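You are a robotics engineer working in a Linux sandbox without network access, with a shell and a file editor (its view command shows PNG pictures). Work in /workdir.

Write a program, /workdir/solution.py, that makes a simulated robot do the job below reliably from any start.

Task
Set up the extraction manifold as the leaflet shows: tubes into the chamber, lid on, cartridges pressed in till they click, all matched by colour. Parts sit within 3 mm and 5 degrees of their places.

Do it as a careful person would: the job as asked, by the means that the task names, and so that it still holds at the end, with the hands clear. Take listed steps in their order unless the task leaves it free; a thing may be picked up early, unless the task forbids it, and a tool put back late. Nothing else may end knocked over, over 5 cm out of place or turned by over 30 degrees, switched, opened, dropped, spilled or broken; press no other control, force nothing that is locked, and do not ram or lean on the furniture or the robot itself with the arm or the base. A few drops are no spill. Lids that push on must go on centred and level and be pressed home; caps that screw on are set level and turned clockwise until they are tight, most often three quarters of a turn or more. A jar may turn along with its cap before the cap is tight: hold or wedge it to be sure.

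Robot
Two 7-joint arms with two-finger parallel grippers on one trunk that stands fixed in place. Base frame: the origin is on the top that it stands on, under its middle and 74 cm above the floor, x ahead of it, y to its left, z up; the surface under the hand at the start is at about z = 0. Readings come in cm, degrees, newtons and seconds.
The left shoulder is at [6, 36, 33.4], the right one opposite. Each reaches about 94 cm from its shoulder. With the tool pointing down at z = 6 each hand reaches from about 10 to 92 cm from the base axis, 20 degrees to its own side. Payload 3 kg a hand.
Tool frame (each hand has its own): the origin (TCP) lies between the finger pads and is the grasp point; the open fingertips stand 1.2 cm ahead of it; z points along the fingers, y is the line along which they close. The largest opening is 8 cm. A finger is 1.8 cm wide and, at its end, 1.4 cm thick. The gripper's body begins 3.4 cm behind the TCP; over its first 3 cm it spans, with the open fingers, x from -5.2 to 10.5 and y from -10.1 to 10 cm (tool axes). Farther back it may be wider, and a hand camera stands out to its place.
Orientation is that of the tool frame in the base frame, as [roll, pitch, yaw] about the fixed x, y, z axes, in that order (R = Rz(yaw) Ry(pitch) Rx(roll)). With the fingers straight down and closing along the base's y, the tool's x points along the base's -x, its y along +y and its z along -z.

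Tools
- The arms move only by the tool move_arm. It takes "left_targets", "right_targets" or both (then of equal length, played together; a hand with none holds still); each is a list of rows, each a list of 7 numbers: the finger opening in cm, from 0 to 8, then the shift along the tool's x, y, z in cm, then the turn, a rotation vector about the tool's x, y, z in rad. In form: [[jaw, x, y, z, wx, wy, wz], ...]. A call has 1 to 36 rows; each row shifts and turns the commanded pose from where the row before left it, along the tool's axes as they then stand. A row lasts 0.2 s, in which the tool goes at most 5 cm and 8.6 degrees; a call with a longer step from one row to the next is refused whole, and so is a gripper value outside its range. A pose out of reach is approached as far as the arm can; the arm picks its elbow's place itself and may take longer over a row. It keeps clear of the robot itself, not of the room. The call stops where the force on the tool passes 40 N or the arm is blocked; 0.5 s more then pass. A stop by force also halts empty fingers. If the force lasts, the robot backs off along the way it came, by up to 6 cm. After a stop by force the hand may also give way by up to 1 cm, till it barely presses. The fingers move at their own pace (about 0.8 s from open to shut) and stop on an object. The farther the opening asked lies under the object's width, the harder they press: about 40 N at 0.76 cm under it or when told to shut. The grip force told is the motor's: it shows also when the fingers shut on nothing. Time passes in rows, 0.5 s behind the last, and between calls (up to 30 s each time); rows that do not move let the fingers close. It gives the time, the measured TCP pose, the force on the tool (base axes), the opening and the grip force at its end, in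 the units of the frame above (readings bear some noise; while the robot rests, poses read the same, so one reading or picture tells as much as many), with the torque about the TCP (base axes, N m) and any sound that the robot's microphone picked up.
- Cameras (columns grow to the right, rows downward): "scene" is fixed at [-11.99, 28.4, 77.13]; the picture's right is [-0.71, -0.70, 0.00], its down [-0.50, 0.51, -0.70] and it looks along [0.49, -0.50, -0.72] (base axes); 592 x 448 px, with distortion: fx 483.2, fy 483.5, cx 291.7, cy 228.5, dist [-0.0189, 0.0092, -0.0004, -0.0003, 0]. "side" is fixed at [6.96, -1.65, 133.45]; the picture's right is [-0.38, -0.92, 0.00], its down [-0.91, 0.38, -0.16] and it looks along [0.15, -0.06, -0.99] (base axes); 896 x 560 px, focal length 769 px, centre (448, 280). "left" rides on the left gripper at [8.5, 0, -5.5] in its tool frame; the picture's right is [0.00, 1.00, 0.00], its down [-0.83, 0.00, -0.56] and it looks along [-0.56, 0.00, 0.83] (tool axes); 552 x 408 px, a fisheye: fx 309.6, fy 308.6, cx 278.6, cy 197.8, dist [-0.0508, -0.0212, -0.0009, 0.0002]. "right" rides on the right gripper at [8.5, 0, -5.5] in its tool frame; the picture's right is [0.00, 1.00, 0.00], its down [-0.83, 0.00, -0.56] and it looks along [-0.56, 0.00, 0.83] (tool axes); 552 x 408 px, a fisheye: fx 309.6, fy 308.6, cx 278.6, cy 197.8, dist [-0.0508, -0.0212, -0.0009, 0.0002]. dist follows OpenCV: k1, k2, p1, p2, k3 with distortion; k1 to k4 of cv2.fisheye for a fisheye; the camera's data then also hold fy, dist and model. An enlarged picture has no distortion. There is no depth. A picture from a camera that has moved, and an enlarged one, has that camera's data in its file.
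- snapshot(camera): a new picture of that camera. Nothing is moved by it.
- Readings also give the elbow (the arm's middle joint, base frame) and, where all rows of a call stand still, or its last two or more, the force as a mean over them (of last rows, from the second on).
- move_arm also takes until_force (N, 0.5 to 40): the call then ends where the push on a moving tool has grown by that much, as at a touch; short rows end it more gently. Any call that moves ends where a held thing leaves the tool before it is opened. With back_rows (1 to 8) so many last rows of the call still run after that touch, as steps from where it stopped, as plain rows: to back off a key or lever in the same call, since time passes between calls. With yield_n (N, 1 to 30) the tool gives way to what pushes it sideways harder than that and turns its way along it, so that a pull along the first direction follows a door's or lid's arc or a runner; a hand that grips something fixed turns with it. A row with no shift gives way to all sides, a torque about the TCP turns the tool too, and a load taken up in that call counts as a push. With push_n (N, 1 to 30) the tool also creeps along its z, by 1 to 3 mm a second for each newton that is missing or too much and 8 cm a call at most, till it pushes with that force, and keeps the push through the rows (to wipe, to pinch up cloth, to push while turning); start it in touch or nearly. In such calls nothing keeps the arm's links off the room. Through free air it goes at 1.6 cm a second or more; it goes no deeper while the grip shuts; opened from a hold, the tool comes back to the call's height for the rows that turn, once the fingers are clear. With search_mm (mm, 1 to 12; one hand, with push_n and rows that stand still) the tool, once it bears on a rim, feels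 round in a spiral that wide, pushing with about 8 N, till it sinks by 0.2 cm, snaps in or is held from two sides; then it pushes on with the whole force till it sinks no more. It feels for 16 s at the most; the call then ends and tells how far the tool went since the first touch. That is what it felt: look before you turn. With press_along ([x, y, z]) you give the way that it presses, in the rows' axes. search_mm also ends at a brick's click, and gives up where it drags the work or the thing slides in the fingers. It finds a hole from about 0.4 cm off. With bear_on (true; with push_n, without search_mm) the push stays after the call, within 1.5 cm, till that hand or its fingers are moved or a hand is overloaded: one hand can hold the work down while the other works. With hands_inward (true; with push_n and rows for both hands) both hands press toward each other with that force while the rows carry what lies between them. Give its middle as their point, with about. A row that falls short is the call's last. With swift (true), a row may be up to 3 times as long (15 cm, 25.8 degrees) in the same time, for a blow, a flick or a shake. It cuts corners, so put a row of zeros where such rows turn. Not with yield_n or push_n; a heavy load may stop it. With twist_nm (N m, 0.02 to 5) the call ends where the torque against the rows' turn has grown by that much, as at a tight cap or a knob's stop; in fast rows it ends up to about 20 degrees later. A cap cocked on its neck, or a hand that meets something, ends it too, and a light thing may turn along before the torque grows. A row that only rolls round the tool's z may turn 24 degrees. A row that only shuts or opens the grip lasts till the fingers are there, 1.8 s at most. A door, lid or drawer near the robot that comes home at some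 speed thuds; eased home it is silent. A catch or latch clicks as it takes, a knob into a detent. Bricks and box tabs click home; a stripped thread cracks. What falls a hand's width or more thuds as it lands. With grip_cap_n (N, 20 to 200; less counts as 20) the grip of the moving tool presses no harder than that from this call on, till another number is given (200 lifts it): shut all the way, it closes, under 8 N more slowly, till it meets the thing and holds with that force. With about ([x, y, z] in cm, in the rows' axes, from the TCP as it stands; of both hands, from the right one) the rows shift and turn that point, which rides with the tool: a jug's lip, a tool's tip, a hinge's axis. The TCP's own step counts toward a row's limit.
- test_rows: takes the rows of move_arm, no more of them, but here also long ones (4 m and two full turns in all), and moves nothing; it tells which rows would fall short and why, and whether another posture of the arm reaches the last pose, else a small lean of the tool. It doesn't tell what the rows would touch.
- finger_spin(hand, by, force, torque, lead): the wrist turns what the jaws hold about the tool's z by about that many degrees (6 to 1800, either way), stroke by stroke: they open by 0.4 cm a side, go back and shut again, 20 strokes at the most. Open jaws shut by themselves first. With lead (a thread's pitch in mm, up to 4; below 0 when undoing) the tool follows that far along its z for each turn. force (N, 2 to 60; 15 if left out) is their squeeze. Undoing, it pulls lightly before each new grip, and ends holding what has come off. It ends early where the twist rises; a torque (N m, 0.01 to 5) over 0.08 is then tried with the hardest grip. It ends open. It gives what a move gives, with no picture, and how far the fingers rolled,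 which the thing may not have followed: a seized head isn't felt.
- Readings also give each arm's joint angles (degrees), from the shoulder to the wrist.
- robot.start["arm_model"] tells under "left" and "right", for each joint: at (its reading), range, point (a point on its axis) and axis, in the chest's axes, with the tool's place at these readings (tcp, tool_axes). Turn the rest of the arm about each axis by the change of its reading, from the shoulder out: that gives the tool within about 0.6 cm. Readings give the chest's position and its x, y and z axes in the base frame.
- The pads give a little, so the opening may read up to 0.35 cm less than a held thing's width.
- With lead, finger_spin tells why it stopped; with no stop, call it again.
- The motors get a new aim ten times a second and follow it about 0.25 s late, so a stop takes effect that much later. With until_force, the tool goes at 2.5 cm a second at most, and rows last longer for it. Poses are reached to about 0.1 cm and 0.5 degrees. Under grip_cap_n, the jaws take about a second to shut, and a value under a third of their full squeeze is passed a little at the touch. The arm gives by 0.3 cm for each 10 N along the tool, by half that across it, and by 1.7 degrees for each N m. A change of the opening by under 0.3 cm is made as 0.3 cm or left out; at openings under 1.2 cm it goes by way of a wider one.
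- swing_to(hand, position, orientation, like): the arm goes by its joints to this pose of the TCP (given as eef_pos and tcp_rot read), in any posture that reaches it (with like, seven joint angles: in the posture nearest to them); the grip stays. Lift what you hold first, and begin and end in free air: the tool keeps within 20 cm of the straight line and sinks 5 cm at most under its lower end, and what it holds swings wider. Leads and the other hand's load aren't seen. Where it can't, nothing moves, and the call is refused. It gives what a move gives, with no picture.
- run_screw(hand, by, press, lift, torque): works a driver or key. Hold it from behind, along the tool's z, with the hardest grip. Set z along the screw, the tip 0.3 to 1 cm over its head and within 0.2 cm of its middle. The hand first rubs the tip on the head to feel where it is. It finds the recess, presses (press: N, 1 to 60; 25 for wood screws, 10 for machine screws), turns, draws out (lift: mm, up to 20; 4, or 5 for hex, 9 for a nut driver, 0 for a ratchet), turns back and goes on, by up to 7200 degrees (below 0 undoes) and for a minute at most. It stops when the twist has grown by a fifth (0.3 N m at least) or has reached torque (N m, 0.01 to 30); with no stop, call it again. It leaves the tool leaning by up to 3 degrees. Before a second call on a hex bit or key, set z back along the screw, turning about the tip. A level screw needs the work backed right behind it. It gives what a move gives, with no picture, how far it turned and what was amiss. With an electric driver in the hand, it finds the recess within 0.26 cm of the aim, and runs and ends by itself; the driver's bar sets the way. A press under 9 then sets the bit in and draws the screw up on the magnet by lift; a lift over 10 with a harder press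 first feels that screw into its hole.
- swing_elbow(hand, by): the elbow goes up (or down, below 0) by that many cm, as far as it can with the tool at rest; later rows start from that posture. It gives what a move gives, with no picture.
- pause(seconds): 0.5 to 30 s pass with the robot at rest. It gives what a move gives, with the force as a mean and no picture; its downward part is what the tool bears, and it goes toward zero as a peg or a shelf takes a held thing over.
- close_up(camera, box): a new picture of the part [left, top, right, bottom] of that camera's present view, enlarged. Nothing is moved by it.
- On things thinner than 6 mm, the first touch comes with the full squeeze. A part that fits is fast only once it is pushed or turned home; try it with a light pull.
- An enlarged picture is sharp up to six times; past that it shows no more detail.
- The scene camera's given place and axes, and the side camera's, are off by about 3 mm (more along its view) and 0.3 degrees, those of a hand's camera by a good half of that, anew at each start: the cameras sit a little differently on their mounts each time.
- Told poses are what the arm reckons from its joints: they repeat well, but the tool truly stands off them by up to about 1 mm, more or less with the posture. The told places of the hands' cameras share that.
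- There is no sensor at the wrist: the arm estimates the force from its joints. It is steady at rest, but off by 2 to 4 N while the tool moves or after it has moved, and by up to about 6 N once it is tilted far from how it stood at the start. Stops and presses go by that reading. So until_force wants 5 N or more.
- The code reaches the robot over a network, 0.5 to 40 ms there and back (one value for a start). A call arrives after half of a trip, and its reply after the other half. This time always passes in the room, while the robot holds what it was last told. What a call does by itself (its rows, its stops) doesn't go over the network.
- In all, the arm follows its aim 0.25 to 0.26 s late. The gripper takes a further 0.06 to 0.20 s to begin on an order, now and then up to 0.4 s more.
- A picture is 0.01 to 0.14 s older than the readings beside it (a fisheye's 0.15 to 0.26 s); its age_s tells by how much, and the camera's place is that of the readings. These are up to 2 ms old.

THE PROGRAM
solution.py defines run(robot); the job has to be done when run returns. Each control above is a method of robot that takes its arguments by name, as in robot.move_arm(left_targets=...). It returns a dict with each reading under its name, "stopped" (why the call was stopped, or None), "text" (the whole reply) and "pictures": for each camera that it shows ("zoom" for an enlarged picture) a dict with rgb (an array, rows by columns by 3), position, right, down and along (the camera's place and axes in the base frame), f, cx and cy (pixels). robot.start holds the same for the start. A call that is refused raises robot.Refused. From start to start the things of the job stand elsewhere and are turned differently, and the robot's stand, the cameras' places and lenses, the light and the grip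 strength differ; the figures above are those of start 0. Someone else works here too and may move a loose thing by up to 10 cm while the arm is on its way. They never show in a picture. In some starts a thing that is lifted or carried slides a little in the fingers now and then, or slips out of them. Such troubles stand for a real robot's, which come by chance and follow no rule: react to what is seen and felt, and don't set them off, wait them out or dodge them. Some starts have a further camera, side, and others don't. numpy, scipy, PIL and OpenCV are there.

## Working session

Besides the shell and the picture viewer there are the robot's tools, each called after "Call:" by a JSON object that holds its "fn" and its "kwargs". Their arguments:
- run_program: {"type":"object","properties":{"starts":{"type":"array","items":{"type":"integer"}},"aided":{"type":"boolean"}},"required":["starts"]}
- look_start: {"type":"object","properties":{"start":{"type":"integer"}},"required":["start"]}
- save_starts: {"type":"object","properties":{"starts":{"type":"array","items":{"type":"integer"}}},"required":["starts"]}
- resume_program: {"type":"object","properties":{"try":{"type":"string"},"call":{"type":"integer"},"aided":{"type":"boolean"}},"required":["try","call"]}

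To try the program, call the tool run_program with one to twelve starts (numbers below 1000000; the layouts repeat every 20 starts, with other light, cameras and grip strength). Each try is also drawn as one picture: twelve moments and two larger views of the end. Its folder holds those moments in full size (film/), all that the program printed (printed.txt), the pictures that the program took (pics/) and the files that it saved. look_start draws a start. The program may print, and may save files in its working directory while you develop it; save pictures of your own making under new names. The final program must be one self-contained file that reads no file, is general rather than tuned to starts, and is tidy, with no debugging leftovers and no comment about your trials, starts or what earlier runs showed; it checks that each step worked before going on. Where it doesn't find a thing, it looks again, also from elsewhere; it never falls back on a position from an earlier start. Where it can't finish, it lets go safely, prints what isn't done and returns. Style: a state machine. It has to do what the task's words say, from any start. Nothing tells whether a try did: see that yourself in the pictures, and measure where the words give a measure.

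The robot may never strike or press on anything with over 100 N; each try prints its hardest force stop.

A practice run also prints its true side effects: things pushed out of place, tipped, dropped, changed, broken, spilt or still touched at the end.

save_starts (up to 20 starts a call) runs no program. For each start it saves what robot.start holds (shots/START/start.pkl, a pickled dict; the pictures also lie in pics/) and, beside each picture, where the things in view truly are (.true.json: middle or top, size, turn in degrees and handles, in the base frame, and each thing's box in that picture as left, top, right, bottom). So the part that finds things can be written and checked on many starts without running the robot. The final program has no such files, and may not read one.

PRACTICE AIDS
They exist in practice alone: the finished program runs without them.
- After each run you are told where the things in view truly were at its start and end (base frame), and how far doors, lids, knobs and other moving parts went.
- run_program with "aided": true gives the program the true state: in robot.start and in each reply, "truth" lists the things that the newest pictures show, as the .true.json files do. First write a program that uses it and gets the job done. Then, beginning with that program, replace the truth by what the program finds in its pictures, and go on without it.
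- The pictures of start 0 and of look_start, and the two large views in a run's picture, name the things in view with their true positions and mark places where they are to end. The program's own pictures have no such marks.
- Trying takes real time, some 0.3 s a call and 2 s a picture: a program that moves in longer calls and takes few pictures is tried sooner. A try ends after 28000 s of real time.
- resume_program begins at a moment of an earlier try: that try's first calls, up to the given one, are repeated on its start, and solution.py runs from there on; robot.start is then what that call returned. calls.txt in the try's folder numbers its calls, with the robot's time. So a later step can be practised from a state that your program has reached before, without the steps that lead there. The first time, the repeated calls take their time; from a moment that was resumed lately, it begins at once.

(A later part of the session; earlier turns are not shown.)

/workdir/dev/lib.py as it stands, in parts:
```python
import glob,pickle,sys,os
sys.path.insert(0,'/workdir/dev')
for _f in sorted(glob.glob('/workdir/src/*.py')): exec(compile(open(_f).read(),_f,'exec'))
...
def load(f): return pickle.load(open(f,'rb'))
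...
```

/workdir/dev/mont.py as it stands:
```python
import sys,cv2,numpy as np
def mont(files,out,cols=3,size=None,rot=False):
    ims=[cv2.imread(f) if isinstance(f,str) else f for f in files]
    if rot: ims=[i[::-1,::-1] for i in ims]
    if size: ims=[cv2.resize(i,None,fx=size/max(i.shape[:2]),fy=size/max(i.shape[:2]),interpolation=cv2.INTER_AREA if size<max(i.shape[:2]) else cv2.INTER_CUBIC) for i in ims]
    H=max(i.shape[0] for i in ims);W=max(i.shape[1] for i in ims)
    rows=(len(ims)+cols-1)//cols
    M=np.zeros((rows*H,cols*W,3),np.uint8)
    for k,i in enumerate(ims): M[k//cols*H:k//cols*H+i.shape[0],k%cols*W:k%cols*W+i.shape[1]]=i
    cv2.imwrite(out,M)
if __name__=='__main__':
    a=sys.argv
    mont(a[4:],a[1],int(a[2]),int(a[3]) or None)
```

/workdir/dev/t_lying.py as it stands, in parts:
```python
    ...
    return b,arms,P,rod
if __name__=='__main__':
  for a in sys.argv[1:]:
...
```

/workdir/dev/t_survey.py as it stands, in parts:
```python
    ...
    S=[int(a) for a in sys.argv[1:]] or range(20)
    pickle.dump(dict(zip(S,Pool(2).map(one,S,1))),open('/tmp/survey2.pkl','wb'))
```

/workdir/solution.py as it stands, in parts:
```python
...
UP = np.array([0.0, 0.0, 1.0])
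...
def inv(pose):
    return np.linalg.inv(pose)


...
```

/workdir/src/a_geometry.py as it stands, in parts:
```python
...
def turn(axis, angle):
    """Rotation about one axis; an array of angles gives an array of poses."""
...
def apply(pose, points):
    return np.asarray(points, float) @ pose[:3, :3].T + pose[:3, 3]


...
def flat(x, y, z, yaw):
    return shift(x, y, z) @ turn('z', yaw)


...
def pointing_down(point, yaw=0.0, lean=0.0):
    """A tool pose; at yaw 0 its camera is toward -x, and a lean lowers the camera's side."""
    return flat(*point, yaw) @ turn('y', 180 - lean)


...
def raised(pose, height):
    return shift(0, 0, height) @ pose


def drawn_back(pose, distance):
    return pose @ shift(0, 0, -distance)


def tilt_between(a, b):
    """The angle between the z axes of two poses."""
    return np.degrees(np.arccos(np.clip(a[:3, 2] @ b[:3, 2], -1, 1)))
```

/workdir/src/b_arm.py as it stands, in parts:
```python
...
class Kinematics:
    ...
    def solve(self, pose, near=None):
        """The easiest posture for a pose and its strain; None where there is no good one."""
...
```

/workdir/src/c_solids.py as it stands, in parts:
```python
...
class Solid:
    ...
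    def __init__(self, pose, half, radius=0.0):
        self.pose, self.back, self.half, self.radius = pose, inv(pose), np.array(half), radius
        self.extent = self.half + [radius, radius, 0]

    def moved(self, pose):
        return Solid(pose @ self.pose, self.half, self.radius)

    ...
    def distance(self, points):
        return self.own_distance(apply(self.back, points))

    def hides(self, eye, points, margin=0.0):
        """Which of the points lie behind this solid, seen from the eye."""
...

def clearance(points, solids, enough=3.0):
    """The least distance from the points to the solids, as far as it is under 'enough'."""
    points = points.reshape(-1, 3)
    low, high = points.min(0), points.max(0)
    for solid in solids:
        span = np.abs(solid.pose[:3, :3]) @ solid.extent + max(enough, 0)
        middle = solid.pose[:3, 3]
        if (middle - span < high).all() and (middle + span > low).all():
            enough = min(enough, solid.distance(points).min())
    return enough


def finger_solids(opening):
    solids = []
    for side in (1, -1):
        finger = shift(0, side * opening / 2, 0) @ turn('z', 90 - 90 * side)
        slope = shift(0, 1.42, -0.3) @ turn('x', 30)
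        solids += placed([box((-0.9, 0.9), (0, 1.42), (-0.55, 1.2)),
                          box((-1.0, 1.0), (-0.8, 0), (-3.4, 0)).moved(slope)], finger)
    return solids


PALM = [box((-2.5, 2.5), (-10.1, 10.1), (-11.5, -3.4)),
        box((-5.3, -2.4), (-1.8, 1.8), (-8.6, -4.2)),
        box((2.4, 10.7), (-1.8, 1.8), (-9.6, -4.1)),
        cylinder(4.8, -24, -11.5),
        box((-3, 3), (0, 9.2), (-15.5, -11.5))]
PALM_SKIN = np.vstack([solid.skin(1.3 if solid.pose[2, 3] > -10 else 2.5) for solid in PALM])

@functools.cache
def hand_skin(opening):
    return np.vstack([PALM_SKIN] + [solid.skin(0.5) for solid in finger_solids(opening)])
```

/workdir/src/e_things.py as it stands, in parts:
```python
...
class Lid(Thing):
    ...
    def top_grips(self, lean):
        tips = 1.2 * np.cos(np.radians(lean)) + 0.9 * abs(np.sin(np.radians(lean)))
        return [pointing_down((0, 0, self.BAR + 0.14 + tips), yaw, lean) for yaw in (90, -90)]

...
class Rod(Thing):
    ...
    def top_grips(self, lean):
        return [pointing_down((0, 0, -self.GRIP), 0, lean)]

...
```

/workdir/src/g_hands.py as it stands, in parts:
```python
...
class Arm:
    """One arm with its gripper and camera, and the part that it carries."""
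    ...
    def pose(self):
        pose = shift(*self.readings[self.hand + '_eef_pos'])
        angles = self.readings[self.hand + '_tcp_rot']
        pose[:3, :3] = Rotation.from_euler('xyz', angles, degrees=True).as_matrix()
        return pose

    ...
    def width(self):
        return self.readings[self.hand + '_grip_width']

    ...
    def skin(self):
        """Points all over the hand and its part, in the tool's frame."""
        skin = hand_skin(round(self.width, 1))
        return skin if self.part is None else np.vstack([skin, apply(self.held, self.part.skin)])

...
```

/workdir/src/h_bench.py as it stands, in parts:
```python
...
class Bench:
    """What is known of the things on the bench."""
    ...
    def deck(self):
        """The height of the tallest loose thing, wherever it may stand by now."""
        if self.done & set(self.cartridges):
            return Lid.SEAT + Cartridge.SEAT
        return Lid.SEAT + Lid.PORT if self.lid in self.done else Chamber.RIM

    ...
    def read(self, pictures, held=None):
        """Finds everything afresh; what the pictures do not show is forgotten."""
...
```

View /tmp/m.png

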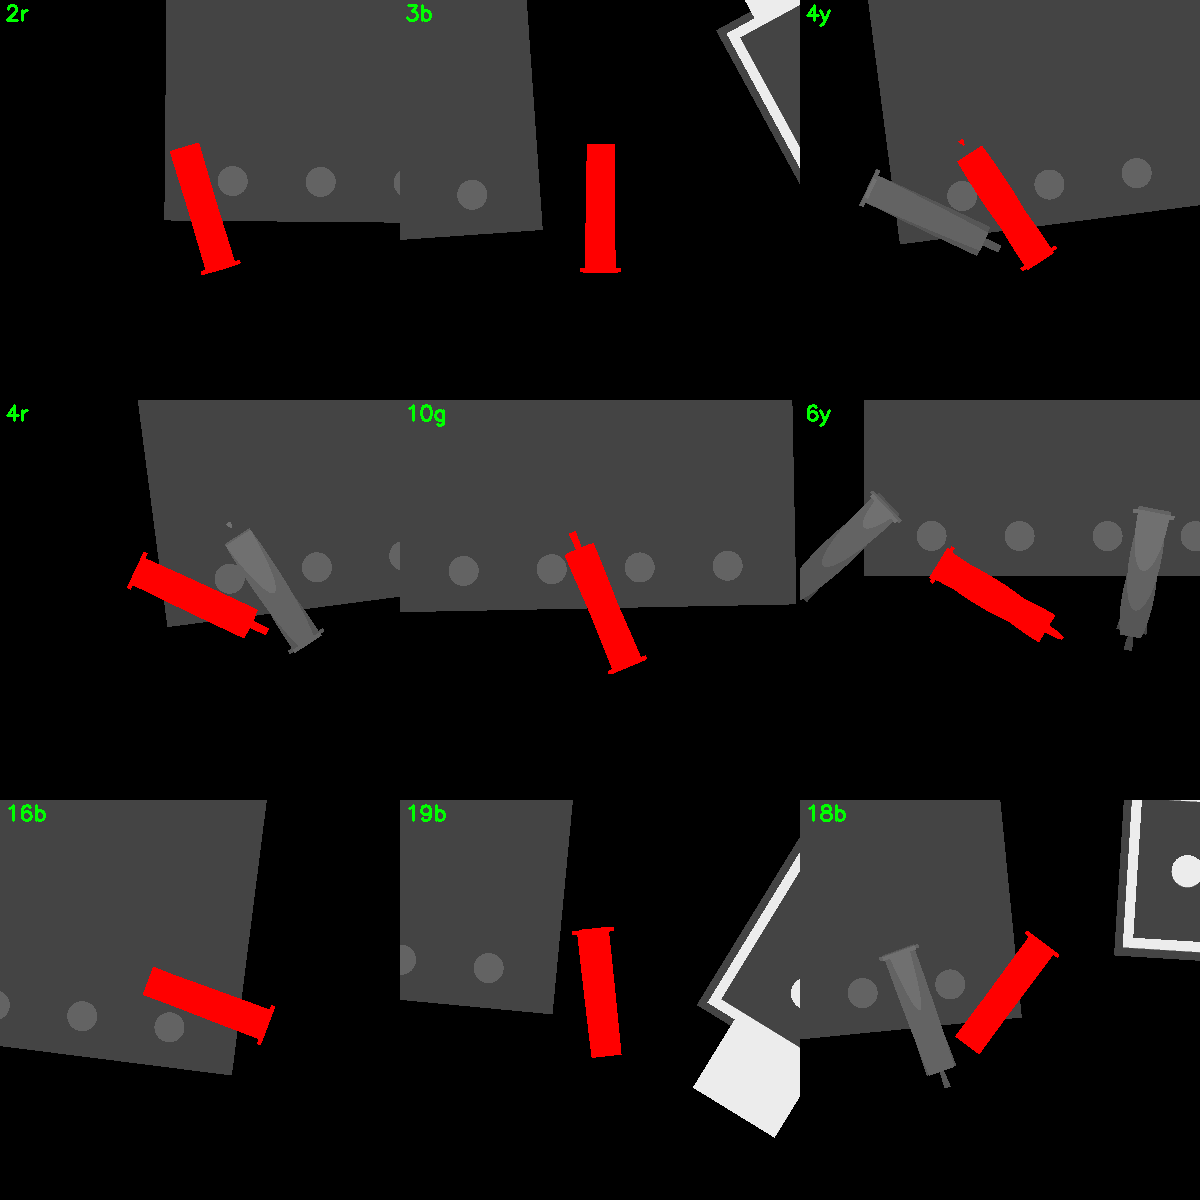

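```bash
cd /workdir; export OMP_NUM_THREADS=1 OPENBLAS_NUM_THREADS=1; python3 - <<'E'
p='src/c_solids.py';s=open(p).read()
old=s[s.index("def clearance("):s.index("def finger_solids")]
s=s.replace(old,'''def near(solids, points, margin):
    """The solids that may come within the margin of the points."""
    low, high = points.min(0) - margin, points.max(0) + margin
    return [solid for solid in solids if (solid.low < high).all() and (solid.high > low).all()]


def clearance(points, solids, enough=3.0):
    """The least distance from the points to the solids, as far as it is under 'enough'."""
    points = np.atleast_2d(points)
    return min([enough] + [solid.distance(points).min() for solid in near(solids, points, enough)])


''')
s=s.replace('''        self.extent = self.half + [radius, radius, 0]
''','''        self.extent = self.half + [radius, radius, 0]
        span = np.abs(pose[:3, :3]) @ self.extent
        self.low, self.high = pose[:3, 3] - span, pose[:3, 3] + span
''')
old=s[s.index("@functools.cache\ndef hand_skin"):]
s=s.replace(old,'''@functools.cache
def finger_skin(opening):
    return np.vstack([solid.skin(0.45) for solid in finger_solids(opening)])


def hand_skin(opening):
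    return np.vstack([PALM_SKIN, finger_skin(round(opening, 1))])
''')
open(p,'w').write(s)
p='src/g_hands.py';s=open(p).read()
s=s.replace("hand_skin(round(self.width, 1))","hand_skin(self.width)")
open(p,'w').write(s)
E
cat > src/i_plans.py <<'E'


# --------------------------------------------------------------------------- planning

LEANS = (0, 10, -10, 20, -20, 30, -30, -40)
RUN_UP, HEADROOM, STAND_OFF = 2.5, 2.0, 6.0
REGRIP_COST = 7.0

Pick = collections.namedtuple('Pick', 'arm part grip opening width regrip')


def cheapest(options, surcharge=lambda option: 0):
    """The cheapest of the (cost, option) pairs, once the options' surcharges are added."""
    best = np.inf, None
    for cost, option in sorted(options, key=lambda pair: pair[0]):
        if cost >= best[0]:
            break
        cost += surcharge(option)
        if cost < best[0]:
            best = cost, option
    return best


def crowding(skins, poses, solids):
    """A cost that grows as the skins, at these poses, come near to the solids."""
    rooms = {}
    for skin, pose in itertools.product(skins, poses):
        points = apply(pose, skin)
        for solid in near(solids, points, 1.0):
            rooms[solid] = min(rooms.get(solid, 1.0), solid.distance(points).min())
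            if rooms[solid] < 0.05:
                return np.inf
    return sum(0.4 / room - 0.4 for room in rooms.values())


def leaning(lean):
    return (lean / 16) ** 2


def from_the_top(grip):
    return grip[2, 2] < -0.7


def lying_grips(rod):
    """Cost, grip, opening and width of the ways to take a lying rod from above."""
    above = np.degrees(np.arctan2(-rod.pose[2, 1], -rod.pose[2, 0]))
    for roll, side, back in itertools.product((0, 10, -10, 20, -20), (1, -1), (0.5, 0.65, 0.8)):
        spun = turn('z', above + roll + 90 - 90 * side)
        cost = leaning(roll) + 20 * (back - 0.5) ** 2
        for depth, tilt, opening in itertools.product(
                (1.2, 1.8, 2.4, 3.0, 3.7, 4.2, 4.8, 5.4, 5.9), (75, 90, 105), (2.8, 2.3)):
            grip = drawn_back(spun @ pointing_down((0, 0, -depth), 0, side * tilt), back)
            more = leaning(tilt - 90) / 2 + min(1.0, (depth - 4.6) ** 2 / 2) + 2 * (2.8 - opening)
            yield cost + more, grip, opening, rod.WIDTH
        endways = spun @ pointing_down((0, 0, -rod.LENGTH / 2), 0, side * 90) @ turn('z', 90)
        yield cost + 3, drawn_back(endways, back), 8.0, rod.LENGTH


class Planner:
    """Chooses which hand takes a part and how, and how it is handed over and put in."""

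    def __init__(self, bench, arms):
        self.bench, self.arms = bench, arms

    def other(self, arm):
        return self.arms[1 - self.arms.index(arm)]

    def aloft(self, pose, skin):
        """The pose raised so far that the skin passes over all loose things."""
        lowest = apply(pose, skin)[:, 2].min()
        return raised(pose, max(0.0, self.bench.deck() + HEADROOM - lowest))

    def strain(self, arm, tool, lift):
        """How awkward it is to reach a pose from that far above."""
        strain = arm.kinematics.solve(tool)[1]
        return max(strain, arm.kinematics.solve(raised(tool, lift))[1]) if strain < np.inf else strain

    def taking(self, pick, obstacles):
        """The cost of bringing the hand to a part, shutting it and lifting."""
        tool = pick.part.pose @ pick.grip
        start = drawn_back(tool, RUN_UP)
        way_in = [tool, drawn_back(tool, RUN_UP / 2), *(raised(start, z) for z in (0, 3, 7))]
        cost = crowding([finger_skin(pick.opening), PALM_SKIN], way_in, obstacles)
        if cost < np.inf:
            cost += crowding([finger_skin(pick.width)], [tool, raised(tool, 2)], obstacles) / 3
        if cost < np.inf:
            cost += self.strain(pick.arm, tool, self.bench.deck() + HEADROOM + 7 - tool[2, 3])
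        return cost

    def placing(self, arm, part, held):
        """The cost of putting a held part in, and the best spin of it about its own axis."""
        seat = self.bench.seat(part)
        obstacles, occluders = self.bench.obstacles(part), self.bench.occluders(part)
        lift = self.bench.deck() + HEADROOM - apply(seat, part.skin)[:, 2].min()
        watched = apply(seat, [(x, y, z) for x in (-1, 1) for y in (-1, 1) for z in (-6, -4)])

        def surcharge(spin):
            tool = seat @ turn('z', spin) @ inv(held)
            cost = crowding([finger_skin(part.OPEN_TO_LEAVE), PALM_SKIN],
                            [raised(tool, z) for z in (0, 1, 3)], obstacles)
            if isinstance(part, Cartridge):
                eye = (raised(tool, 1.5) @ arm.mount)[:3, 3]
                cost += 3 * np.any([s.hides(eye, watched) for s in occluders], axis=0).mean()
            return cost + self.strain(arm, tool, lift) if cost < np.inf else cost

        return cheapest([(0.0, spin) for spin in part.SPINS], surcharge)

    def direct(self, arm, part):
        """The best way for one hand to take a part from the top and put it in."""
        best, obstacles = (np.inf, None), self.bench.obstacles(part)
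        for lean in LEANS:
            for grip in part.top_grips(lean) if leaning(lean) < best[0] else ():
                cost = leaning(lean) + self.placing(arm, part, inv(grip))[0]
                picks = [(cost, Pick(arm, part, turn('z', spin) @ grip, part.OPEN_TO_TAKE,
                                     part.WIDTH, False)) for spin in part.SPINS if cost < best[0]]
                best = cheapest([best, cheapest(picks, lambda pick: self.taking(pick, obstacles))])
        return best

    def receiving(self, arm, rod):
        """The cost and the grip with which a hand best takes a rod over and puts it in."""
        options = [(leaning(lean), grip) for lean in LEANS for grip in rod.top_grips(lean)]
        return cheapest(options, lambda grip: self.placing(arm, rod, inv(grip))[0])

    def meeting(self, giver, rod, held, grip):
        """The cost of handing a rod over, and the giver's and the taker's poses for it."""
        taker = self.other(giver)
        giving_hand = PALM + finger_solids(rod.WIDTH)
        offsets = [held @ turn('z', spin) @ grip for spin in range(0, 360, 30)]
        offsets = [(crowding([finger_skin(rod.OPEN_TO_TAKE), finger_skin(rod.WIDTH), PALM_SKIN],
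                             [offset, drawn_back(offset, RUN_UP)], giving_hand), offset)
                   for offset in offsets]
        if min(cost for cost, _ in offsets) == np.inf:
            return np.inf, None
        height, side = self.bench.deck() + HEADROOM + 7, np.sign(held[0, 2])
        options = []
        for x, y, yaw, slant in itertools.product((27, 35), (-9, 0, 9), (-30, 0, 30), (30, 45, 60)):
            giving = pointing_down((x, y, height), yaw + 90 * side * giver.side, -side * slant)
            options.append((self.openness(giver, giving), giving))
        meetings = []
        for cost, giving in sorted(options, key=lambda pair: pair[0])[:8]:
            cost, taking = cheapest([(cost + more, giving @ offset) for more, offset in offsets],
                                    lambda pose: self.openness(taker, pose))
            meetings.append((cost, (giving, taking)))
        return cheapest(meetings)

    def openness(self, arm, tool):
        """The strain of working at a pose in free air; endless where things are near."""
        poses = tool, drawn_back(tool, STAND_OFF)
        strain = max(arm.kinematics.solve(pose)[1] for pose in poses)
        points = np.vstack([apply(pose, PALM_SKIN) for pose in poses])
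        clear = strain < np.inf and clearance(points, self.bench.obstacles()) > HEADROOM
        return strain if clear else np.inf

    def lying(self, rod):
        """The best way to take a lying rod: to hand it over, or else to regrip it elsewhere."""
        obstacles = near(self.bench.obstacles(rod), rod.pose[None, :3, 3], 22)
        receiving = {arm: self.receiving(self.other(arm), rod) for arm in self.arms}

        @functools.cache
        def onward(arm, depth, tilt):
            cost, grip = receiving[arm]
            held = inv(drawn_back(pointing_down((0, 0, -depth), 0, tilt), 0.6))
            return cost + self.meeting(arm, rod, held, grip)[0] if cost < np.inf else cost

        def surcharge(pick):
            cost = self.taking(pick, obstacles)
            if cost == np.inf or pick.regrip:
                return cost
            mouth = inv(pick.grip)[:3, 2]
            tilt = np.degrees(np.arctan2(-mouth[0], -mouth[2]))
            return cost + onward(pick.arm, round(-pick.grip[2, 3] * 2) / 2, round(tilt))

        options = []
        for (cost, grip, opening, width), arm in itertools.product(lying_grips(rod), self.arms):
            options.append((cost + REGRIP_COST, Pick(arm, rod, grip, opening, width, True)))
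            if width == rod.WIDTH and grip[2, 3] < -3.3:
                options.append((cost, Pick(arm, rod, grip, opening, width, False)))
        return cheapest(options, surcharge)

    def pick(self, part):
        """The cost of the best way to fetch a part, and that way."""
        if part.pose[2, 2] > 0.8:
            return cheapest([self.direct(arm, part) for arm in self.arms])
        return self.lying(part) if isinstance(part, Rod) else (np.inf, None)

    def clear_spot(self, arm):
        """A tool pose at which the held part touches a clear place on the bench."""
        attitude = np.eye(4)
        if from_the_top(inv(arm.held)):
            attitude[:3, :3] = arm.held[:3, :3].T
        else:
            attitude[:3, :3] = Rotation.align_vectors(
                [[1, 0, 0], UP], [arm.held[:3, 2], -UP], [1000, 1])[0].as_matrix()
        skin, obstacles = arm.skin(), self.bench.obstacles(arm.part)[1:]
        height = -apply(attitude, skin)[:, 2].min()
        places = np.array(list(itertools.product(range(20, 44, 3), range(-48, 49, 4))))
        order = np.argsort(np.linalg.norm(places - arm.pose[:2, 3], axis=1) + abs(places[:, 1]) / 2)
        for room, (x, y), yaw in itertools.product((4.5, 2.0), places[order], range(0, 360, 45)):
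            tool = flat(x, y, height, yaw) @ attitude
            if (clearance(np.array([x, y, 0.5]), obstacles, 9) > room + 1
                    and clearance(apply(tool, skin), obstacles, 5) > room
                    and self.strain(arm, tool, self.bench.deck() + HEADROOM) < 2):
                return tool
        return None
E
cat > dev/t_plan.py <<'E'
import sys;sys.path.insert(0,'/workdir/dev')
from lib import *
import time
class R:
    def __init__(s,n): s.start=load(f'/workdir/shots/{n}/start.pkl')
S=load('/tmp/survey2.pkl')
def desc(pick):
    if pick is None:return 'NONE'
    g=pick.grip;m=inv(g)[:3,2]
    return f"{pick.arm.hand[0]}{np.degrees(np.arctan2(-m[0],-m[2])):.0f}"+('' if from_the_top(g) else f"/d{-g[2,3]:.1f}/b{np.hypot(*g[:2,3]):.2f}/o{pick.opening}/r{tilt_between(pick.part.pose@g,turn('x',180)):.0f}")+('/REGRIP' if pick.regrip else '')
def setpose(arm,T):
    arm.readings[arm.hand+'_eef_pos']=T[:3,3];arm.readings[arm.hand+'_tcp_rot']=Rotation.from_matrix(T[:3,:3]).as_euler('xyz',degrees=True)
def one(s,change=None):
    t0=time.time();b=Bench();r=R(s%20);rd=dict(r.start);arms=[Arm(r,h,rd) for h in('right','left')];P=Planner(b,arms)
    for t in b.things: t.pose=S[s%20][t.name][0]
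    b.leaflet.solids=S[s%20]['leaflet'][1];o=[s];n=0
    if change and not change(b,s):return
    while b.due():
        due=b.due();st=[p for p in due if p.pose[2,2]>.8]
        res=[(P.pick(p),p) for p in (st[:1] or due)]
        (c,pick),p=min(res,key=lambda x:x[0][0])
        if c>4 or not st: o.append(f'{p.name[0]}{p.name.split()[-1][0].upper()}:{desc(pick)}={c:.1f}')
        if pick and pick.regrip and n<5:
            n+=1;a=pick.arm;a.part=p;a.held=inv(pick.grip);setpose(a,p.pose@pick.grip);rd[a.hand+'_grip_width']=pick.width
            T=P.clear_spot(a);a.part=None;o.append('NOSPOT' if T is None else f'->({T[0,3]:.0f},{T[1,3]:.0f})')
            if T is not None: p.pose=T@a.held;continue
        p.pose=b.seat(p);b.done.add(p)
    print(*o,round(time.time()-t0),flush=True)
if __name__=='__main__':
    from multiprocessing import Pool
    Pool(2).map(one,[int(a) for a in sys.argv[1:]] or range(20),1)
E
timeout 560 python3 dev/t_plan.py
```

```text
0 4
1 5
2 bC:l90/d4.8/b0.80/o2.8/r7=4.9 rC:l90/d5.9/b0.65/o2.8/r1=6.1 13
3 rC:l90/d5.9/b0.50/o2.8/r4=1.9 bC:l90/d1.2/b0.65/o2.3/r2/REGRIP=12.1 ->(38,-20) bC:l90/d4.8/b0.65/o2.8/r0=1.4 22
5 rC:l75/d5.2/b0.63/o2.8/r5=3.5 9
4 yC:l135/d3.6/b0.65/o8.0/r9/REGRIP=11.6 ->(41,24) yC:r90/d4.8/b0.65/o2.8/r0=1.6 rC:l135/d3.6/b0.65/o8.0/r3/REGRIP=13.2 ->(41,24) rC:r90/d4.8/b0.65/o2.8/r0=1.4 25
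7 yC:l90/d5.9/b0.80/o2.8/r10=5.0 8
8 4
6 gC:l75/d5.2/b0.63/o2.8/r2=3.6 rC:l75/d5.2/b0.63/o2.8/r3=4.2 yC:l75/d1.0/b0.77/o2.3/r3/REGRIP=15.3 ->(32,44) yC:r105/d5.0/b0.63/o2.8/r15=3.0 22
9 gC:l105/d6.1/b0.63/o2.8/r19=4.8 9
10 gC:r75/d1.0/b0.63/o2.8/r18/REGRIP=10.2 ->(41,-48) gC:r90/d4.8/b0.65/o2.8/r0=1.8 10
11 bT:l0=4.4 6
13 5
12 rC:l90/d4.8/b0.65/o2.8/r3=3.2 12
14 5
15 yC:l90/d5.9/b0.65/o2.8/r1=4.1 rC:l75/d5.7/b0.77/o2.8/r4=5.3 14
16 bC:l-90/d1.2/b0.65/o2.8/r2/REGRIP=9.8 ->(38,36) bC:r90/d4.8/b0.65/o2.8/r0=1.6 13
17 rC:r90/d4.8/b0.50/o2.8/r18=2.4 11
18 rC:r90/d5.9/b0.65/o2.3/r2=9.5 bC:l90/d1.8/b0.65/o2.8/r1/REGRIP=10.8 ->(41,36) bC:l90/d4.8/b0.65/o2.8/r0=1.7 gC:r-105/d6.1/b0.63/o2.8/r19=3.2 24
19 rC:l90/d4.8/b0.65/o2.8/r4=1.5 bC:r135/d3.6/b0.80/o8.0/r10/REGRIP=14.5 ->(38,-28) bC:l90/d4.8/b0.65/o2.8/r0=1.4 23
```

```bash
cd /workdir; export OMP_NUM_THREADS=1 OPENBLAS_NUM_THREADS=1; python3 - <<'E'
p='src/i_plans.py';s=open(p).read()
old=s[s.index("    def clear_spot"):]
s=s.replace(old,'''    def clear_spot(self, arm):
        """A tool pose at which the held part touches the bench, with room to take it anew."""
        attitude, skin = np.eye(4), arm.skin()
        if from_the_top(inv(arm.held)):
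            attitude[:3, :3] = arm.held[:3, :3].T
        else:
            attitude[:3, :3] = Rotation.align_vectors(
                [[1, 0, 0], UP], [arm.held[:3, 2], -UP], [1000, 1])[0].as_matrix()
            anew = pointing_down(apply(attitude @ arm.held, [0, 0, -4.6]) + 0.6 * UP)
            skin = np.vstack([skin, apply(inv(attitude) @ anew, hand_skin(arm.part.OPEN_TO_TAKE))])
        height = -apply(attitude, arm.skin())[:, 2].min()
        obstacles = self.bench.obstacles(arm.part)[1:]
        places = np.array(list(itertools.product(range(18, 43, 2), range(-42, 43, 2))))
        order = np.argsort(np.linalg.norm(places - arm.pose[:2, 3], axis=1) + abs(places[:, 1]) / 2)
        for room in (2.0, 1.0):
            for x, y in places[order]:
                if clearance(np.array([x, y, 0.5]), obstacles, 5) < room + 1.5:
                    continue
                for tool in (flat(x, y, height, yaw) @ attitude for yaw in range(0, 360, 30)):
                    if (clearance(apply(tool, skin), obstacles) > room
                            and self.strain(arm, tool, self.bench.deck() + HEADROOM) < 2):
                        return tool
        return None
''')
open(p,'w').write(s)
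E
timeout 560 python3 dev/t_plan.py 3 4 6 10 16 18 19; cat runs/008_start1/log.txt | cut -c1-220 | head -70
```

```text
3 rC:l90/d5.9/b0.50/o2.8/r4=1.9 bC:l90/d1.2/b0.65/o2.3/r2/REGRIP=12.1 ->(34,-6) bC:l90/d4.8/b0.65/o2.8/r0=1.5 22
4 yC:l135/d3.6/b0.65/o8.0/r9/REGRIP=11.6 ->(38,20) yC:r90/d4.8/b0.65/o2.8/r0=1.6 rC:l135/d3.6/b0.65/o8.0/r3/REGRIP=13.2 ->(38,-32) rC:r90/d4.8/b0.65/o2.8/r0=2.0 23
10 gC:r75/d1.0/b0.63/o2.8/r18/REGRIP=10.2 ->(20,-14) gC:l90/d5.4/b0.65/o2.8/r0=2.5 13
6 gC:l75/d5.2/b0.63/o2.8/r2=3.6 rC:l75/d5.2/b0.63/o2.8/r3=4.2 yC:l75/d1.0/b0.77/o2.3/r3/REGRIP=15.3 ->(38,-28) yC:l90/d4.8/b0.65/o2.8/r0=1.4 24
16 bC:l-90/d1.2/b0.65/o2.8/r2/REGRIP=9.8 ->(38,-32) bC:r90/d4.8/b0.65/o2.8/r0=2.0 13
18 rC:r90/d5.9/b0.65/o2.3/r2=9.5 bC:l90/d1.8/b0.65/o2.8/r1/REGRIP=10.8 ->(40,-32) bC:r90/d4.8/b0.65/o2.8/r0=2.0 gC:r-105/d6.1/b0.63/o2.8/r19=3.2 23
19 rC:l90/d4.8/b0.65/o2.8/r4=1.5 bC:r135/d3.6/b0.80/o8.0/r10/REGRIP=14.5 ->(36,-24) bC:l90/d4.8/b0.65/o2.8/r0=1.4 21
lid yaws -177.0 -30.0
  hover [28.07, -18.94, 20.28] F [1.0, -1.2, -0.4] w 6.4 0.0 t 15.9 []
   truth hover ([27.9, -18.9, 2.6], 0, -87.0)
  down [27.98, -18.89, 4.69] F [0.4, -0.1, 0.4] w 6.4 0.1 t 22.7 []
  shut [27.85, -18.91, 4.78] F [0.3, 0.1, 0.3] w 5.38 30.7 t 23.9 []
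  lift [27.9, -18.93, 18.07] F [0.5, -1.4, -2.3] w 5.38 30.2 t 25.8 []
   truth lift ([27.9, -18.9, 15.9], 0, -87.0)
  over [27.79, 7.6, 19.01] F [1.0, 0.2, -3.3] w 5.38 30.0 t 30.1 []
   truth over ([27.7, 7.6, 16.8], 0, 60.0)
  pre [27.83, 7.6, 14.49] F [-0.2, -0.4, -2.6] w 5.38 30.0 t 31.3 []
  ins [27.88, 7.59, 13.02] F [0.7, -1.2, -1.7] w 5.38 30.0 t 33.4 ["stopped in row 8 (left hand): the force on the tool changed by as much as was asked; the commanded pose now lies on the row's line, as far along as th"]
   truth ins ([27.8, 7.6, 10.8], 0, 60.0)
  push [27.89, 7.58, 12.97] F [-3.7, 3.8, 17.2] w 5.38 29.5 t 35.5 []
   truth push ([27.8, 7.6, 10.8], 0, 60.0)
  open [27.9, 7.58, 12.84] F [0.4, -0.9, -0.5] w 6.37 0.2 t 36.9 ['stops so far: 1, the hardest at 40 N', 'stopped in row 1 (left hand): the force on the tool passed its limit at 40 N (the readings are from after the sto
  up [27.8, 7.65, 24.05] F [0.8, -1.0, -1.2] w 6.37 0.0 t 38.8 ['stops so far: 1, the hardest at 40 N']
   truth up ([27.8, 7.6, 10.8], 0, 60.0)
   truth ch ([28.7, 9.1, 4.8], 0, 60.0)
  hover [34.47, -11.94, 27.87] F [-0.2, -1.8, 0.1] w 3.57 0.1 t 40.9 ['stops so far: 1, the hardest at 40 N']
   truth hover ([34.4, -11.9, 4.7], 0, -87.0)
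  down [34.55, -12.03, 7.07] F [-0.6, -0.2, -1.1] w 3.57 0.0 t 43.6 ['stops so far: 1, the hardest at 40 N']
  shut [34.37, -11.89, 6.97] F [0.3, 0.1, -1.0] w 1.55 29.7 t 44.9 ['stops so far: 1, the hardest at 40 N']
  lift1 [34.43, -11.85, 8.55] F [-0.7, 0.5, 0.2] w 1.55 30.1 t 46.2 ['stops so far: 1, the hardest at 40 N']
  lift [34.37, -11.96, 27.88] F [-0.2, -0.3, 0.4] w 1.55 30.2 t 48.8 ['stops so far: 1, the hardest at 40 N']
   truth lift ([34.3, -11.9, 25.6], 0, -87.0)
  over [30.69, 12.83, 28.05] F [0.4, -0.2, 0.9] w 1.55 30.1 t 50.5 ['stops so far: 1, the hardest at 40 N']
   truth over ([30.7, 12.9, 25.7], 0, -120.0)
  pre [30.88, 12.79, 19.19] F [-0.2, -0.2, 0.0] w 1.55 29.9 t 52.1 ['stops so far: 1, the hardest at 40 N']
  ins [30.89, 12.77, 18.27] F [0.0, -0.2, -0.2] w 1.55 29.8 t 54.0 ['stops so far: 1, the hardest at 40 N', "stopped in row 7 (left hand): the force on the tool changed by as much as was asked; the commanded pose now lie
   truth ins ([30.9, 12.9, 16.0], 2, -121.0)
  push [30.89, 12.78, 18.27] F [-0.6, 1.1, 3.1] w 1.55 29.6 t 54.7 ['stops so far: 1, the hardest at 40 N']
  push [30.91, 12.77, 18.24] F [-2.0, 1.7, 7.3] w 1.55 30.0 t 55.4 ['stops so far: 1, the hardest at 40 N']
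  push [30.93, 12.76, 18.18] F [-2.2, 1.7, 9.0] w 1.55 29.8 t 56.1 ['stops so far: 1, the hardest at 40 N']
  push [30.94, 12.77, 18.13] F [-2.6, 0.5, 11.5] w 1.55 29.9 t 56.8 ['stops so far: 1, the hardest at 40 N']
  push [30.95, 12.77, 18.05] F [-3.3, 0.7, 13.2] w 1.55 30.3 t 57.5 ['stops so far: 1, the hardest at 40 N']
  push [30.97, 12.77, 18.03] F [-3.4, 1.5, 15.4] w 1.55 29.8 t 58.3 ['stops so far: 1, the hardest at 40 N']
  push [30.94, 12.73, 17.73] F [-3.1, 0.2, 13.1] w 1.55 30.1 t 59.0 ['heard: snap', 'stops so far: 1, the hardest at 40 N']
  push [30.93, 12.71, 17.67] F [-1.0, 1.4, 14.4] w 1.55 29.5 t 59.7 ['stops so far: 1, the hardest at 40 N']
  push [30.97, 12.73, 17.68] F [-0.5, 3.1, 18.1] w 1.55 30.2 t 60.4 ['stops so far: 1, the hardest at 40 N']
  push [30.97, 12.72, 17.67] F [-2.1, 3.7, 24.4] w 1.55 29.9 t 61.1 ['stops so far: 1, the hardest at 40 N']
   truth push ([31.0, 12.8, 15.4], 2, -121.0)
  open [30.91, 12.83, 16.87] F [0.1, -0.5, 0.5] w 3.56 0.0 t 62.8 ['stops so far: 1, the hardest at 40 N']
  up [30.71, 12.82, 27.89] F [0.3, -1.0, 0.2] w 3.56 0.0 t 64.5 ['stops so far: 1, the hardest at 40 N']
   truth up ([31.0, 12.8, 15.4], 2, -121.0)
  hover [34.51, -16.15, 27.97] F [-0.6, -0.2, 0.0] w 3.56 0.0 t 66.4 ['stops so far: 1, the hardest at 40 N']
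   truth hover ([34.6, -16.3, 4.7], 0, -87.0)
  down [34.68, -16.04, 6.97] F [-0.3, -0.2, -0.3] w 3.56 0.2 t 69.2 ['stops so far: 1, the hardest at 40 N']
  shut [34.55, -16.06, 6.92] F [0.3, 0.6, 0.1] w 1.55 30.2 t 70.4 ['stops so far: 1, the hardest at 40 N']
  lift1 [34.61, -16.04, 8.49] F [-0.1, -0.4, -0.7] w 1.55 29.8 t 71.7 ['stops so far: 1, the hardest at 40 N']
  lift [34.59, -15.99, 28.02] F [-1.0, -0.1, -0.5] w 1.55 29.9 t 74.2 ['stops so far: 1, the hardest at 40 N']
   truth lift ([34.5, -16.2, 25.7], 0, -87.0)
  over [28.96, 9.32, 27.98] F [0.4, -0.7, -0.5] w 1.55 29.6 t 76.7 ['stops so far: 1, the hardest at 40 N']
   truth over ([28.8, 9.1, 25.7], 0, -120.0)
  pre [28.8, 9.29, 19.15] F [-0.3, -1.0, 0.1] w 1.55 29.9 t 78.3 ['stops so far: 1, the hardest at 40 N']
  ins [28.86, 9.29, 18.53] F [0.6, -1.0, 0.5] w 1.55 29.5 t 80.0 ['stops so far: 1, the hardest at 40 N', "stopped in row 6 (left hand): the force on the tool changed by as much as was asked; the commanded pose now lies 
   truth ins ([28.7, 9.1, 16.3], 1, -120.0)
  search [29.04, 9.36, 17.59] F [-0.6, 1.0, 2.2] w 1.55 29.9 t 84.6 ['the left tool went since the first touch: [0.19, 0.09, -0.94]', 'heard: snap', 'stops so far: 1, the hardest at 40 N', 'stopped in row 2 (left hand): 
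{'stopped': 'stopped in row 2 (left hand): it sank and bears again, or is held from two sides; the commanded pose is now the measured one', 'clock': 84.6, "left joints allow a turn about the tool's z of": [180.0, -230.0]
   truth push ([28.9, 9.3, 15.4], 1, -121.0)
  open [29.03, 9.38, 17.57] F [0.7, -0.3, -0.7] w 3.56 0.0 t 86.6 ['stops so far: 1, the hardest at 40 N']
  up [28.75, 9.39, 28.03] F [0.0, -0.5, -0.8] w 3.56 0.1 t 88.3 ['stops so far: 1, the hardest at 40 N']
   truth up ([28.9, 9.3, 15.4], 1, -121.0)
  hover [34.93, -20.67, 28.06] F [0.0, -1.1, -0.1] w 3.56 0.1 t 90.3 ['stops so far: 1, the hardest at 40 N']
   truth hover ([34.8, -20.7, 4.7], 0, -87.0)
  down [34.85, -20.77, 7.12] F [0.2, 0.7, 0.4] w 3.56 0.0 t 93.0 ['stops so far: 1, the hardest at 40 N']
  shut [34.78, -20.71, 7.1] F [0.3, 0.3, 2.6] w 1.55 29.9 t 94.2 ['stops so far: 1, the hardest at 40 N']
  lift1 [34.8, -20.67, 8.43] F [0.2, -0.5, -0.5] w 1.55 30.4 t 95.5 ['stops so far: 1, the hardest at 40 N']
  lift [34.8, -20.66, 28.03] F [-0.5, -0.2, -0.5] w 1.55 30.2 t 98.0 ['stops so far: 1, the hardest at 40 N']
   truth lift ([34.7, -20.6, 25.6], 0, -87.0)
  over [26.63, 5.78, 27.86] F [0.1, -0.8, 0.1] w 1.55 29.8 t 100.1 ['stops so far: 1, the hardest at 40 N']
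```

```bash
cd /workdir; cat runs/013_start1/log.txt | cut -c1-200 | head -60; grep -o "stopped in row[^\"']*" -r runs/008_start1/calls.txt runs/008_start1/printed.txt | sort | uniq | head; tail -c 1500 runs/013_start1/log.txt
```

```text
 right [-25. -30.   0. 105.   0.  95.   0.] [-4.6, -31.1, -12.6, 104.7, -7.9, 95.9, 7.5] [0.07 0.22]
 left [ 62.  -7.  -3. 138.  -0.  49.   0.] [29.4, -8.1, 30.2, 138.0, 5.1, 49.2, -4.1] [0.09 0.2 ]
arrive [-0.042 -0.01   0.07 ] [0.09 0.2 ] [0.8, 0.5, -0.3]
settled [-0.001  0.025  0.08 ] [0.08 0.14] [0.7, 0.2, -0.4]
settled2 [-0.001  0.025  0.08 ] [0.08 0.14] [0.6, 0.3, -0.4]
 corr [ 0.019  0.035 -0.04 ] [0.05 0.14] [0.8, 0.1, -0.4]
  settled [ 0.019  0.035 -0.03 ] [0.04 0.14] [1.0, 0.1, -0.5]
 corr [ 0.019  0.035 -0.04 ] [0.05 0.14] [0.6, 0.2, -0.4]
  settled [ 0.019  0.035 -0.04 ] [0.05 0.14] [0.8, 0.1, -0.4]
 small (0.05, 0, 0) [-0.05  0.    0.  ] [0.05 0.  ] [0.7, 0.2, -0.5]
  settled [-0.05  0.    0.  ] [0.05 0.  ] [0.8, 0.1, -0.5]
 small (0, 0.05, 0) [ 0.   -0.05  0.  ] [0.05 0.  ] [0.6, 0.2, -0.4]
  settled [ 0.   -0.05  0.  ] [0.05 0.  ] [0.7, 0.1, -0.4]
 small (-0.1, 0, 0) [ 0.   -0.01 -0.01] [0.01 0.  ] [0.5, -0.1, -0.4]
  settled [-0.01 -0.01  0.  ] [0.01 0.  ] [0.9, 0.1, -0.2]
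 small (0, -0.1, 0) [ 0.02 -0.01  0.  ] [0.02 0.  ] [0.6, 0.7, 0.0]
  settled [ 0.02 -0.01  0.  ] [0.02 0.  ] [0.7, 0.9, 0.2]
 small (0, 0, -0.5) [-0.01 -0.01  0.03] [0.03 0.  ] [-0.5, 0.1, 0.6]
  settled [ 0.   -0.01  0.05] [0.05 0.  ] [-0.6, 0.2, 0.5]
 small (0, 0, -1) [ 0.   -0.02  0.04] [0.04 0.  ] [-0.1, 0.0, 1.1]
  settled [-0.01 -0.04 -0.05] [0.06 0.  ] [-0.1, -0.2, 1.3]
 small (0, 0, 1.5) [0.03 0.07 0.  ] [0.08 0.  ] [0.5, -0.9, -0.1]
  settled [ 0.04  0.07 -0.02] [0.08 0.  ] [0.4, -0.7, -0.3]
 guarded [-0.02 -0.02  0.14] [0.14 0.  ] [0.8, -0.3, -0.4] 3.8000000000000007
 guarded8 [-0.019 -0.045  0.07 ] [0.08 0.1 ] [0.6, -1.0, -0.7] 3.8999999999999986 None
 up None
 guarded8 [ 0.03 -0.05  0.03] [0.07 0.  ] [0.4, 0.6, -0.1] 3.6999999999999957 None
 up None
 left [ 57. -19.   0. 151.   0.  49.  77.] [20.6, -23.4, 36.7, 149.9, 17.9, 50.6, 63.8] [0.06 0.4 ]
arrive [ 0.03 -0.05  0.01] [0.06 0.4 ] [-0.2, -0.1, -0.1]
settled [ 0.043 -0.063  0.03 ] [0.07 0.37] [-0.2, 0.1, -0.2]
settled2 [ 0.043 -0.063  0.03 ] [0.07 0.37] [-0.5, 0.2, -0.1]
 corr [ 0.023  0.047 -0.07 ] [0.09 0.37] [-0.6, 0.2, 0.0]
  settled [ 0.023  0.037 -0.06 ] [0.07 0.37] [-0.7, 0.0, 0.1]
 corr [-0.019  0.026  0.04 ] [0.06 0.5 ] [-0.8, -0.2, 0.0]
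  settled [-0.01  -0.021  0.05 ] [0.05 0.36] [-0.7, -0.4, -0.4]
 small (0.05, 0, 0) [-0.05  0.   -0.01] [0.05 0.  ] [-0.8, -0.3, -0.3]
  settled [-0.05  0.   -0.01] [0.05 0.  ] [-0.6, -0.3, -0.3]
 small (0, 0.05, 0) [ 0.   -0.05  0.  ] [0.05 0.  ] [-0.5, -0.3, -0.2]
  settled [ 0.   -0.05  0.  ] [0.05 0.  ] [-0.6, -0.2, -0.3]
 small (-0.1, 0, 0) [0.1 0.  0. ] [0.1 0. ] [-0.8, -0.1, -0.3]
  settled [0.1 0.  0. ] [0.1 0. ] [-0.6, -0.3, -0.4]
 small (0, -0.1, 0) [-0.08  0.05  0.01] [0.09 0.  ] [-0.8, 0.0, -0.3]
  settled [-0.08  0.06  0.01] [0.1 0. ] [-0.7, 0.0, -0.2]
 small (0, 0, -0.5) [0.   0.   0.02] [0.02 0.  ] [-1.2, -0.2, 0.3]
  settled [ 0.   -0.01  0.04] [0.04 0.  ] [-1.2, -0.1, 0.4]
 small (0, 0, -1) [-0.04  -0.004 -0.06 ] [0.07 0.1 ] [-0.7, -0.7, 1.4]
  settled [-0.02  0.   -0.04] [0.04 0.  ] [-0.8, -0.8, 1.4]
 small (0, 0, 1.5) [ 0.03  0.   -0.01] [0.03 0.  ] [-0.2, -0.2, 0.6]
  settled [ 0.03  0.   -0.03] [0.04 0.  ] [-0.1, -0.2, 0.6]
 guarded [-0.01  -0.014  0.06 ] [0.06 0.1 ] [-0.4, -0.5, 0.8] 3.700000000000003
 guarded8 [-0.01  0.02  0.02] [0.03 0.  ] [1.0, 0.1, 1.0] 4.0 None
 up None
 guarded8 [-0.02  0.06 -0.02] [0.07 0.  ] [1.2, 0.2, 0.6] 3.6999999999999886 None
 up None
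 left [ 51. -10.   1. 142.   0.  49. -98.] [42.4, -10.2, 9.5, 141.6, 2.4, 48.4, -99.8] [0.1  0.14]
arrive [0.086 0.026 0.   ] [0.1  0.14] [0.0, 0.0, 0.4]
settled [0.066 0.006 0.   ] [0.07 0.14] [0.3, 0.0, 0.4]
settled2 [0.066 0.006 0.01 ] [0.07 0.14] [0.2, -0.1, 0.3]
 corr [-0.044 -0.034  0.03 ] [0.05 0.14] [0.0, -0.2, -0.1]
runs/008_start1/printed.txt:stopped in row 1 (left hand): the force on the tool passed its limit at 40 N (the readings are from after the stop); the commanded pose is now the measured one
runs/008_start1/printed.txt:stopped in row 5 (left hand): the force on the tool changed by as much as was asked; the commanded pose now lies on the row
runs/008_start1/printed.txt:stopped in row 6 (left hand): the force on the tool changed by as much as was asked; the commanded pose now lies on the row
runs/008_start1/printed.txt:stopped in row 7 (left hand): the force on the tool changed by as much as was asked; the commanded pose now lies on the row
runs/008_start1/printed.txt:stopped in row 8 (left hand): the force on the tool changed by as much as was asked; the commanded pose now lies on the row
, 0, -1) [ 0.02 -0.01  0.04] [0.05 0.  ] [-0.4, -0.3, 0.2]
  settled [ 0.01 -0.01  0.05] [0.05 0.  ] [-0.5, -0.2, 0.2]
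 small (0, 0, 1.5) [ 0.015  0.041 -0.   ] [0.05 0.1 ] [-0.8, -0.7, -0.7]
  settled [ 0.    0.05 -0.02] [0.05 0.  ] [-0.8, -0.6, -0.7]
 guarded [ 0.   -0.06  0.  ] [0.06 0.  ] [-0.1, 0.0, -0.4] 3.700000000000003
 guarded8 [0.03 0.02 0.03] [0.05 0.  ] [-1.1, 0.1, 0.5] 3.8999999999999915 None
 up None
 guarded8 [ 0.005 -0.001  0.06 ] [0.06 0.1 ] [0.2, -0.6, 0.0] 3.8999999999999773 None
 up None
 jaw 3 2.98 0.0 140.8
 jaw 2.2 2.18 0.1 141.7
 jaw 2.0 2.18 0.1 142.4
 jaw 1.6 1.58 0.1 143.3
 jaw 0 0.0 23.0 144.2
 jaw 1.0 0.99 0.1 145.1
 jaw 8 7.99 0.1 146.4
clock: 146.4
left_eef_pos: [33.94, -0.02, 32.49]
left_tcp_rot: [-179.7, 0.0, 30.1]
left_ft_force: [0.0, 1.1, 0.1]
left_mean force: [-0.09, 1.27, 0.14]
left_wrist_torque: [-0.01, 0.1, -0.15]
left_grip_width: 7.99
left_finger_force: 0.1
left_joint angles: [41.8, -15.3, 9.9, 136.2, 3.0, 59.2, -100.1]
left_elbow: [4.7, 35.29, 65.99]
right_eef_pos: [40.91, -52.28, 63.94]
right_tcp_rot: [-180.0, 9.7, 155.1]
right_ft_force: [0.0, 1.1, 1.3]
right_mean force: [0.04, 1.12, 1.27]
right_wrist_torque: [-0.17, 0.12, 0.18]
right_grip_width: 7.99
right_finger_force: 0.0
right_joint angles: [-4.6, -31.0, -12.5, 104.6, -7.9, 96.0, 7.5]
right_elbow: [-3.48, -37.0, 64.61]
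left joints allow a turn about the tool's z of: [110.0, -250.0]
chest position: [0.01, -0.0, 33.4]
chest axes: [[1.0, 0.0, 0.0], [0.0, 1.0, 0.0], [0.0, 0.0, 1.0]]
```

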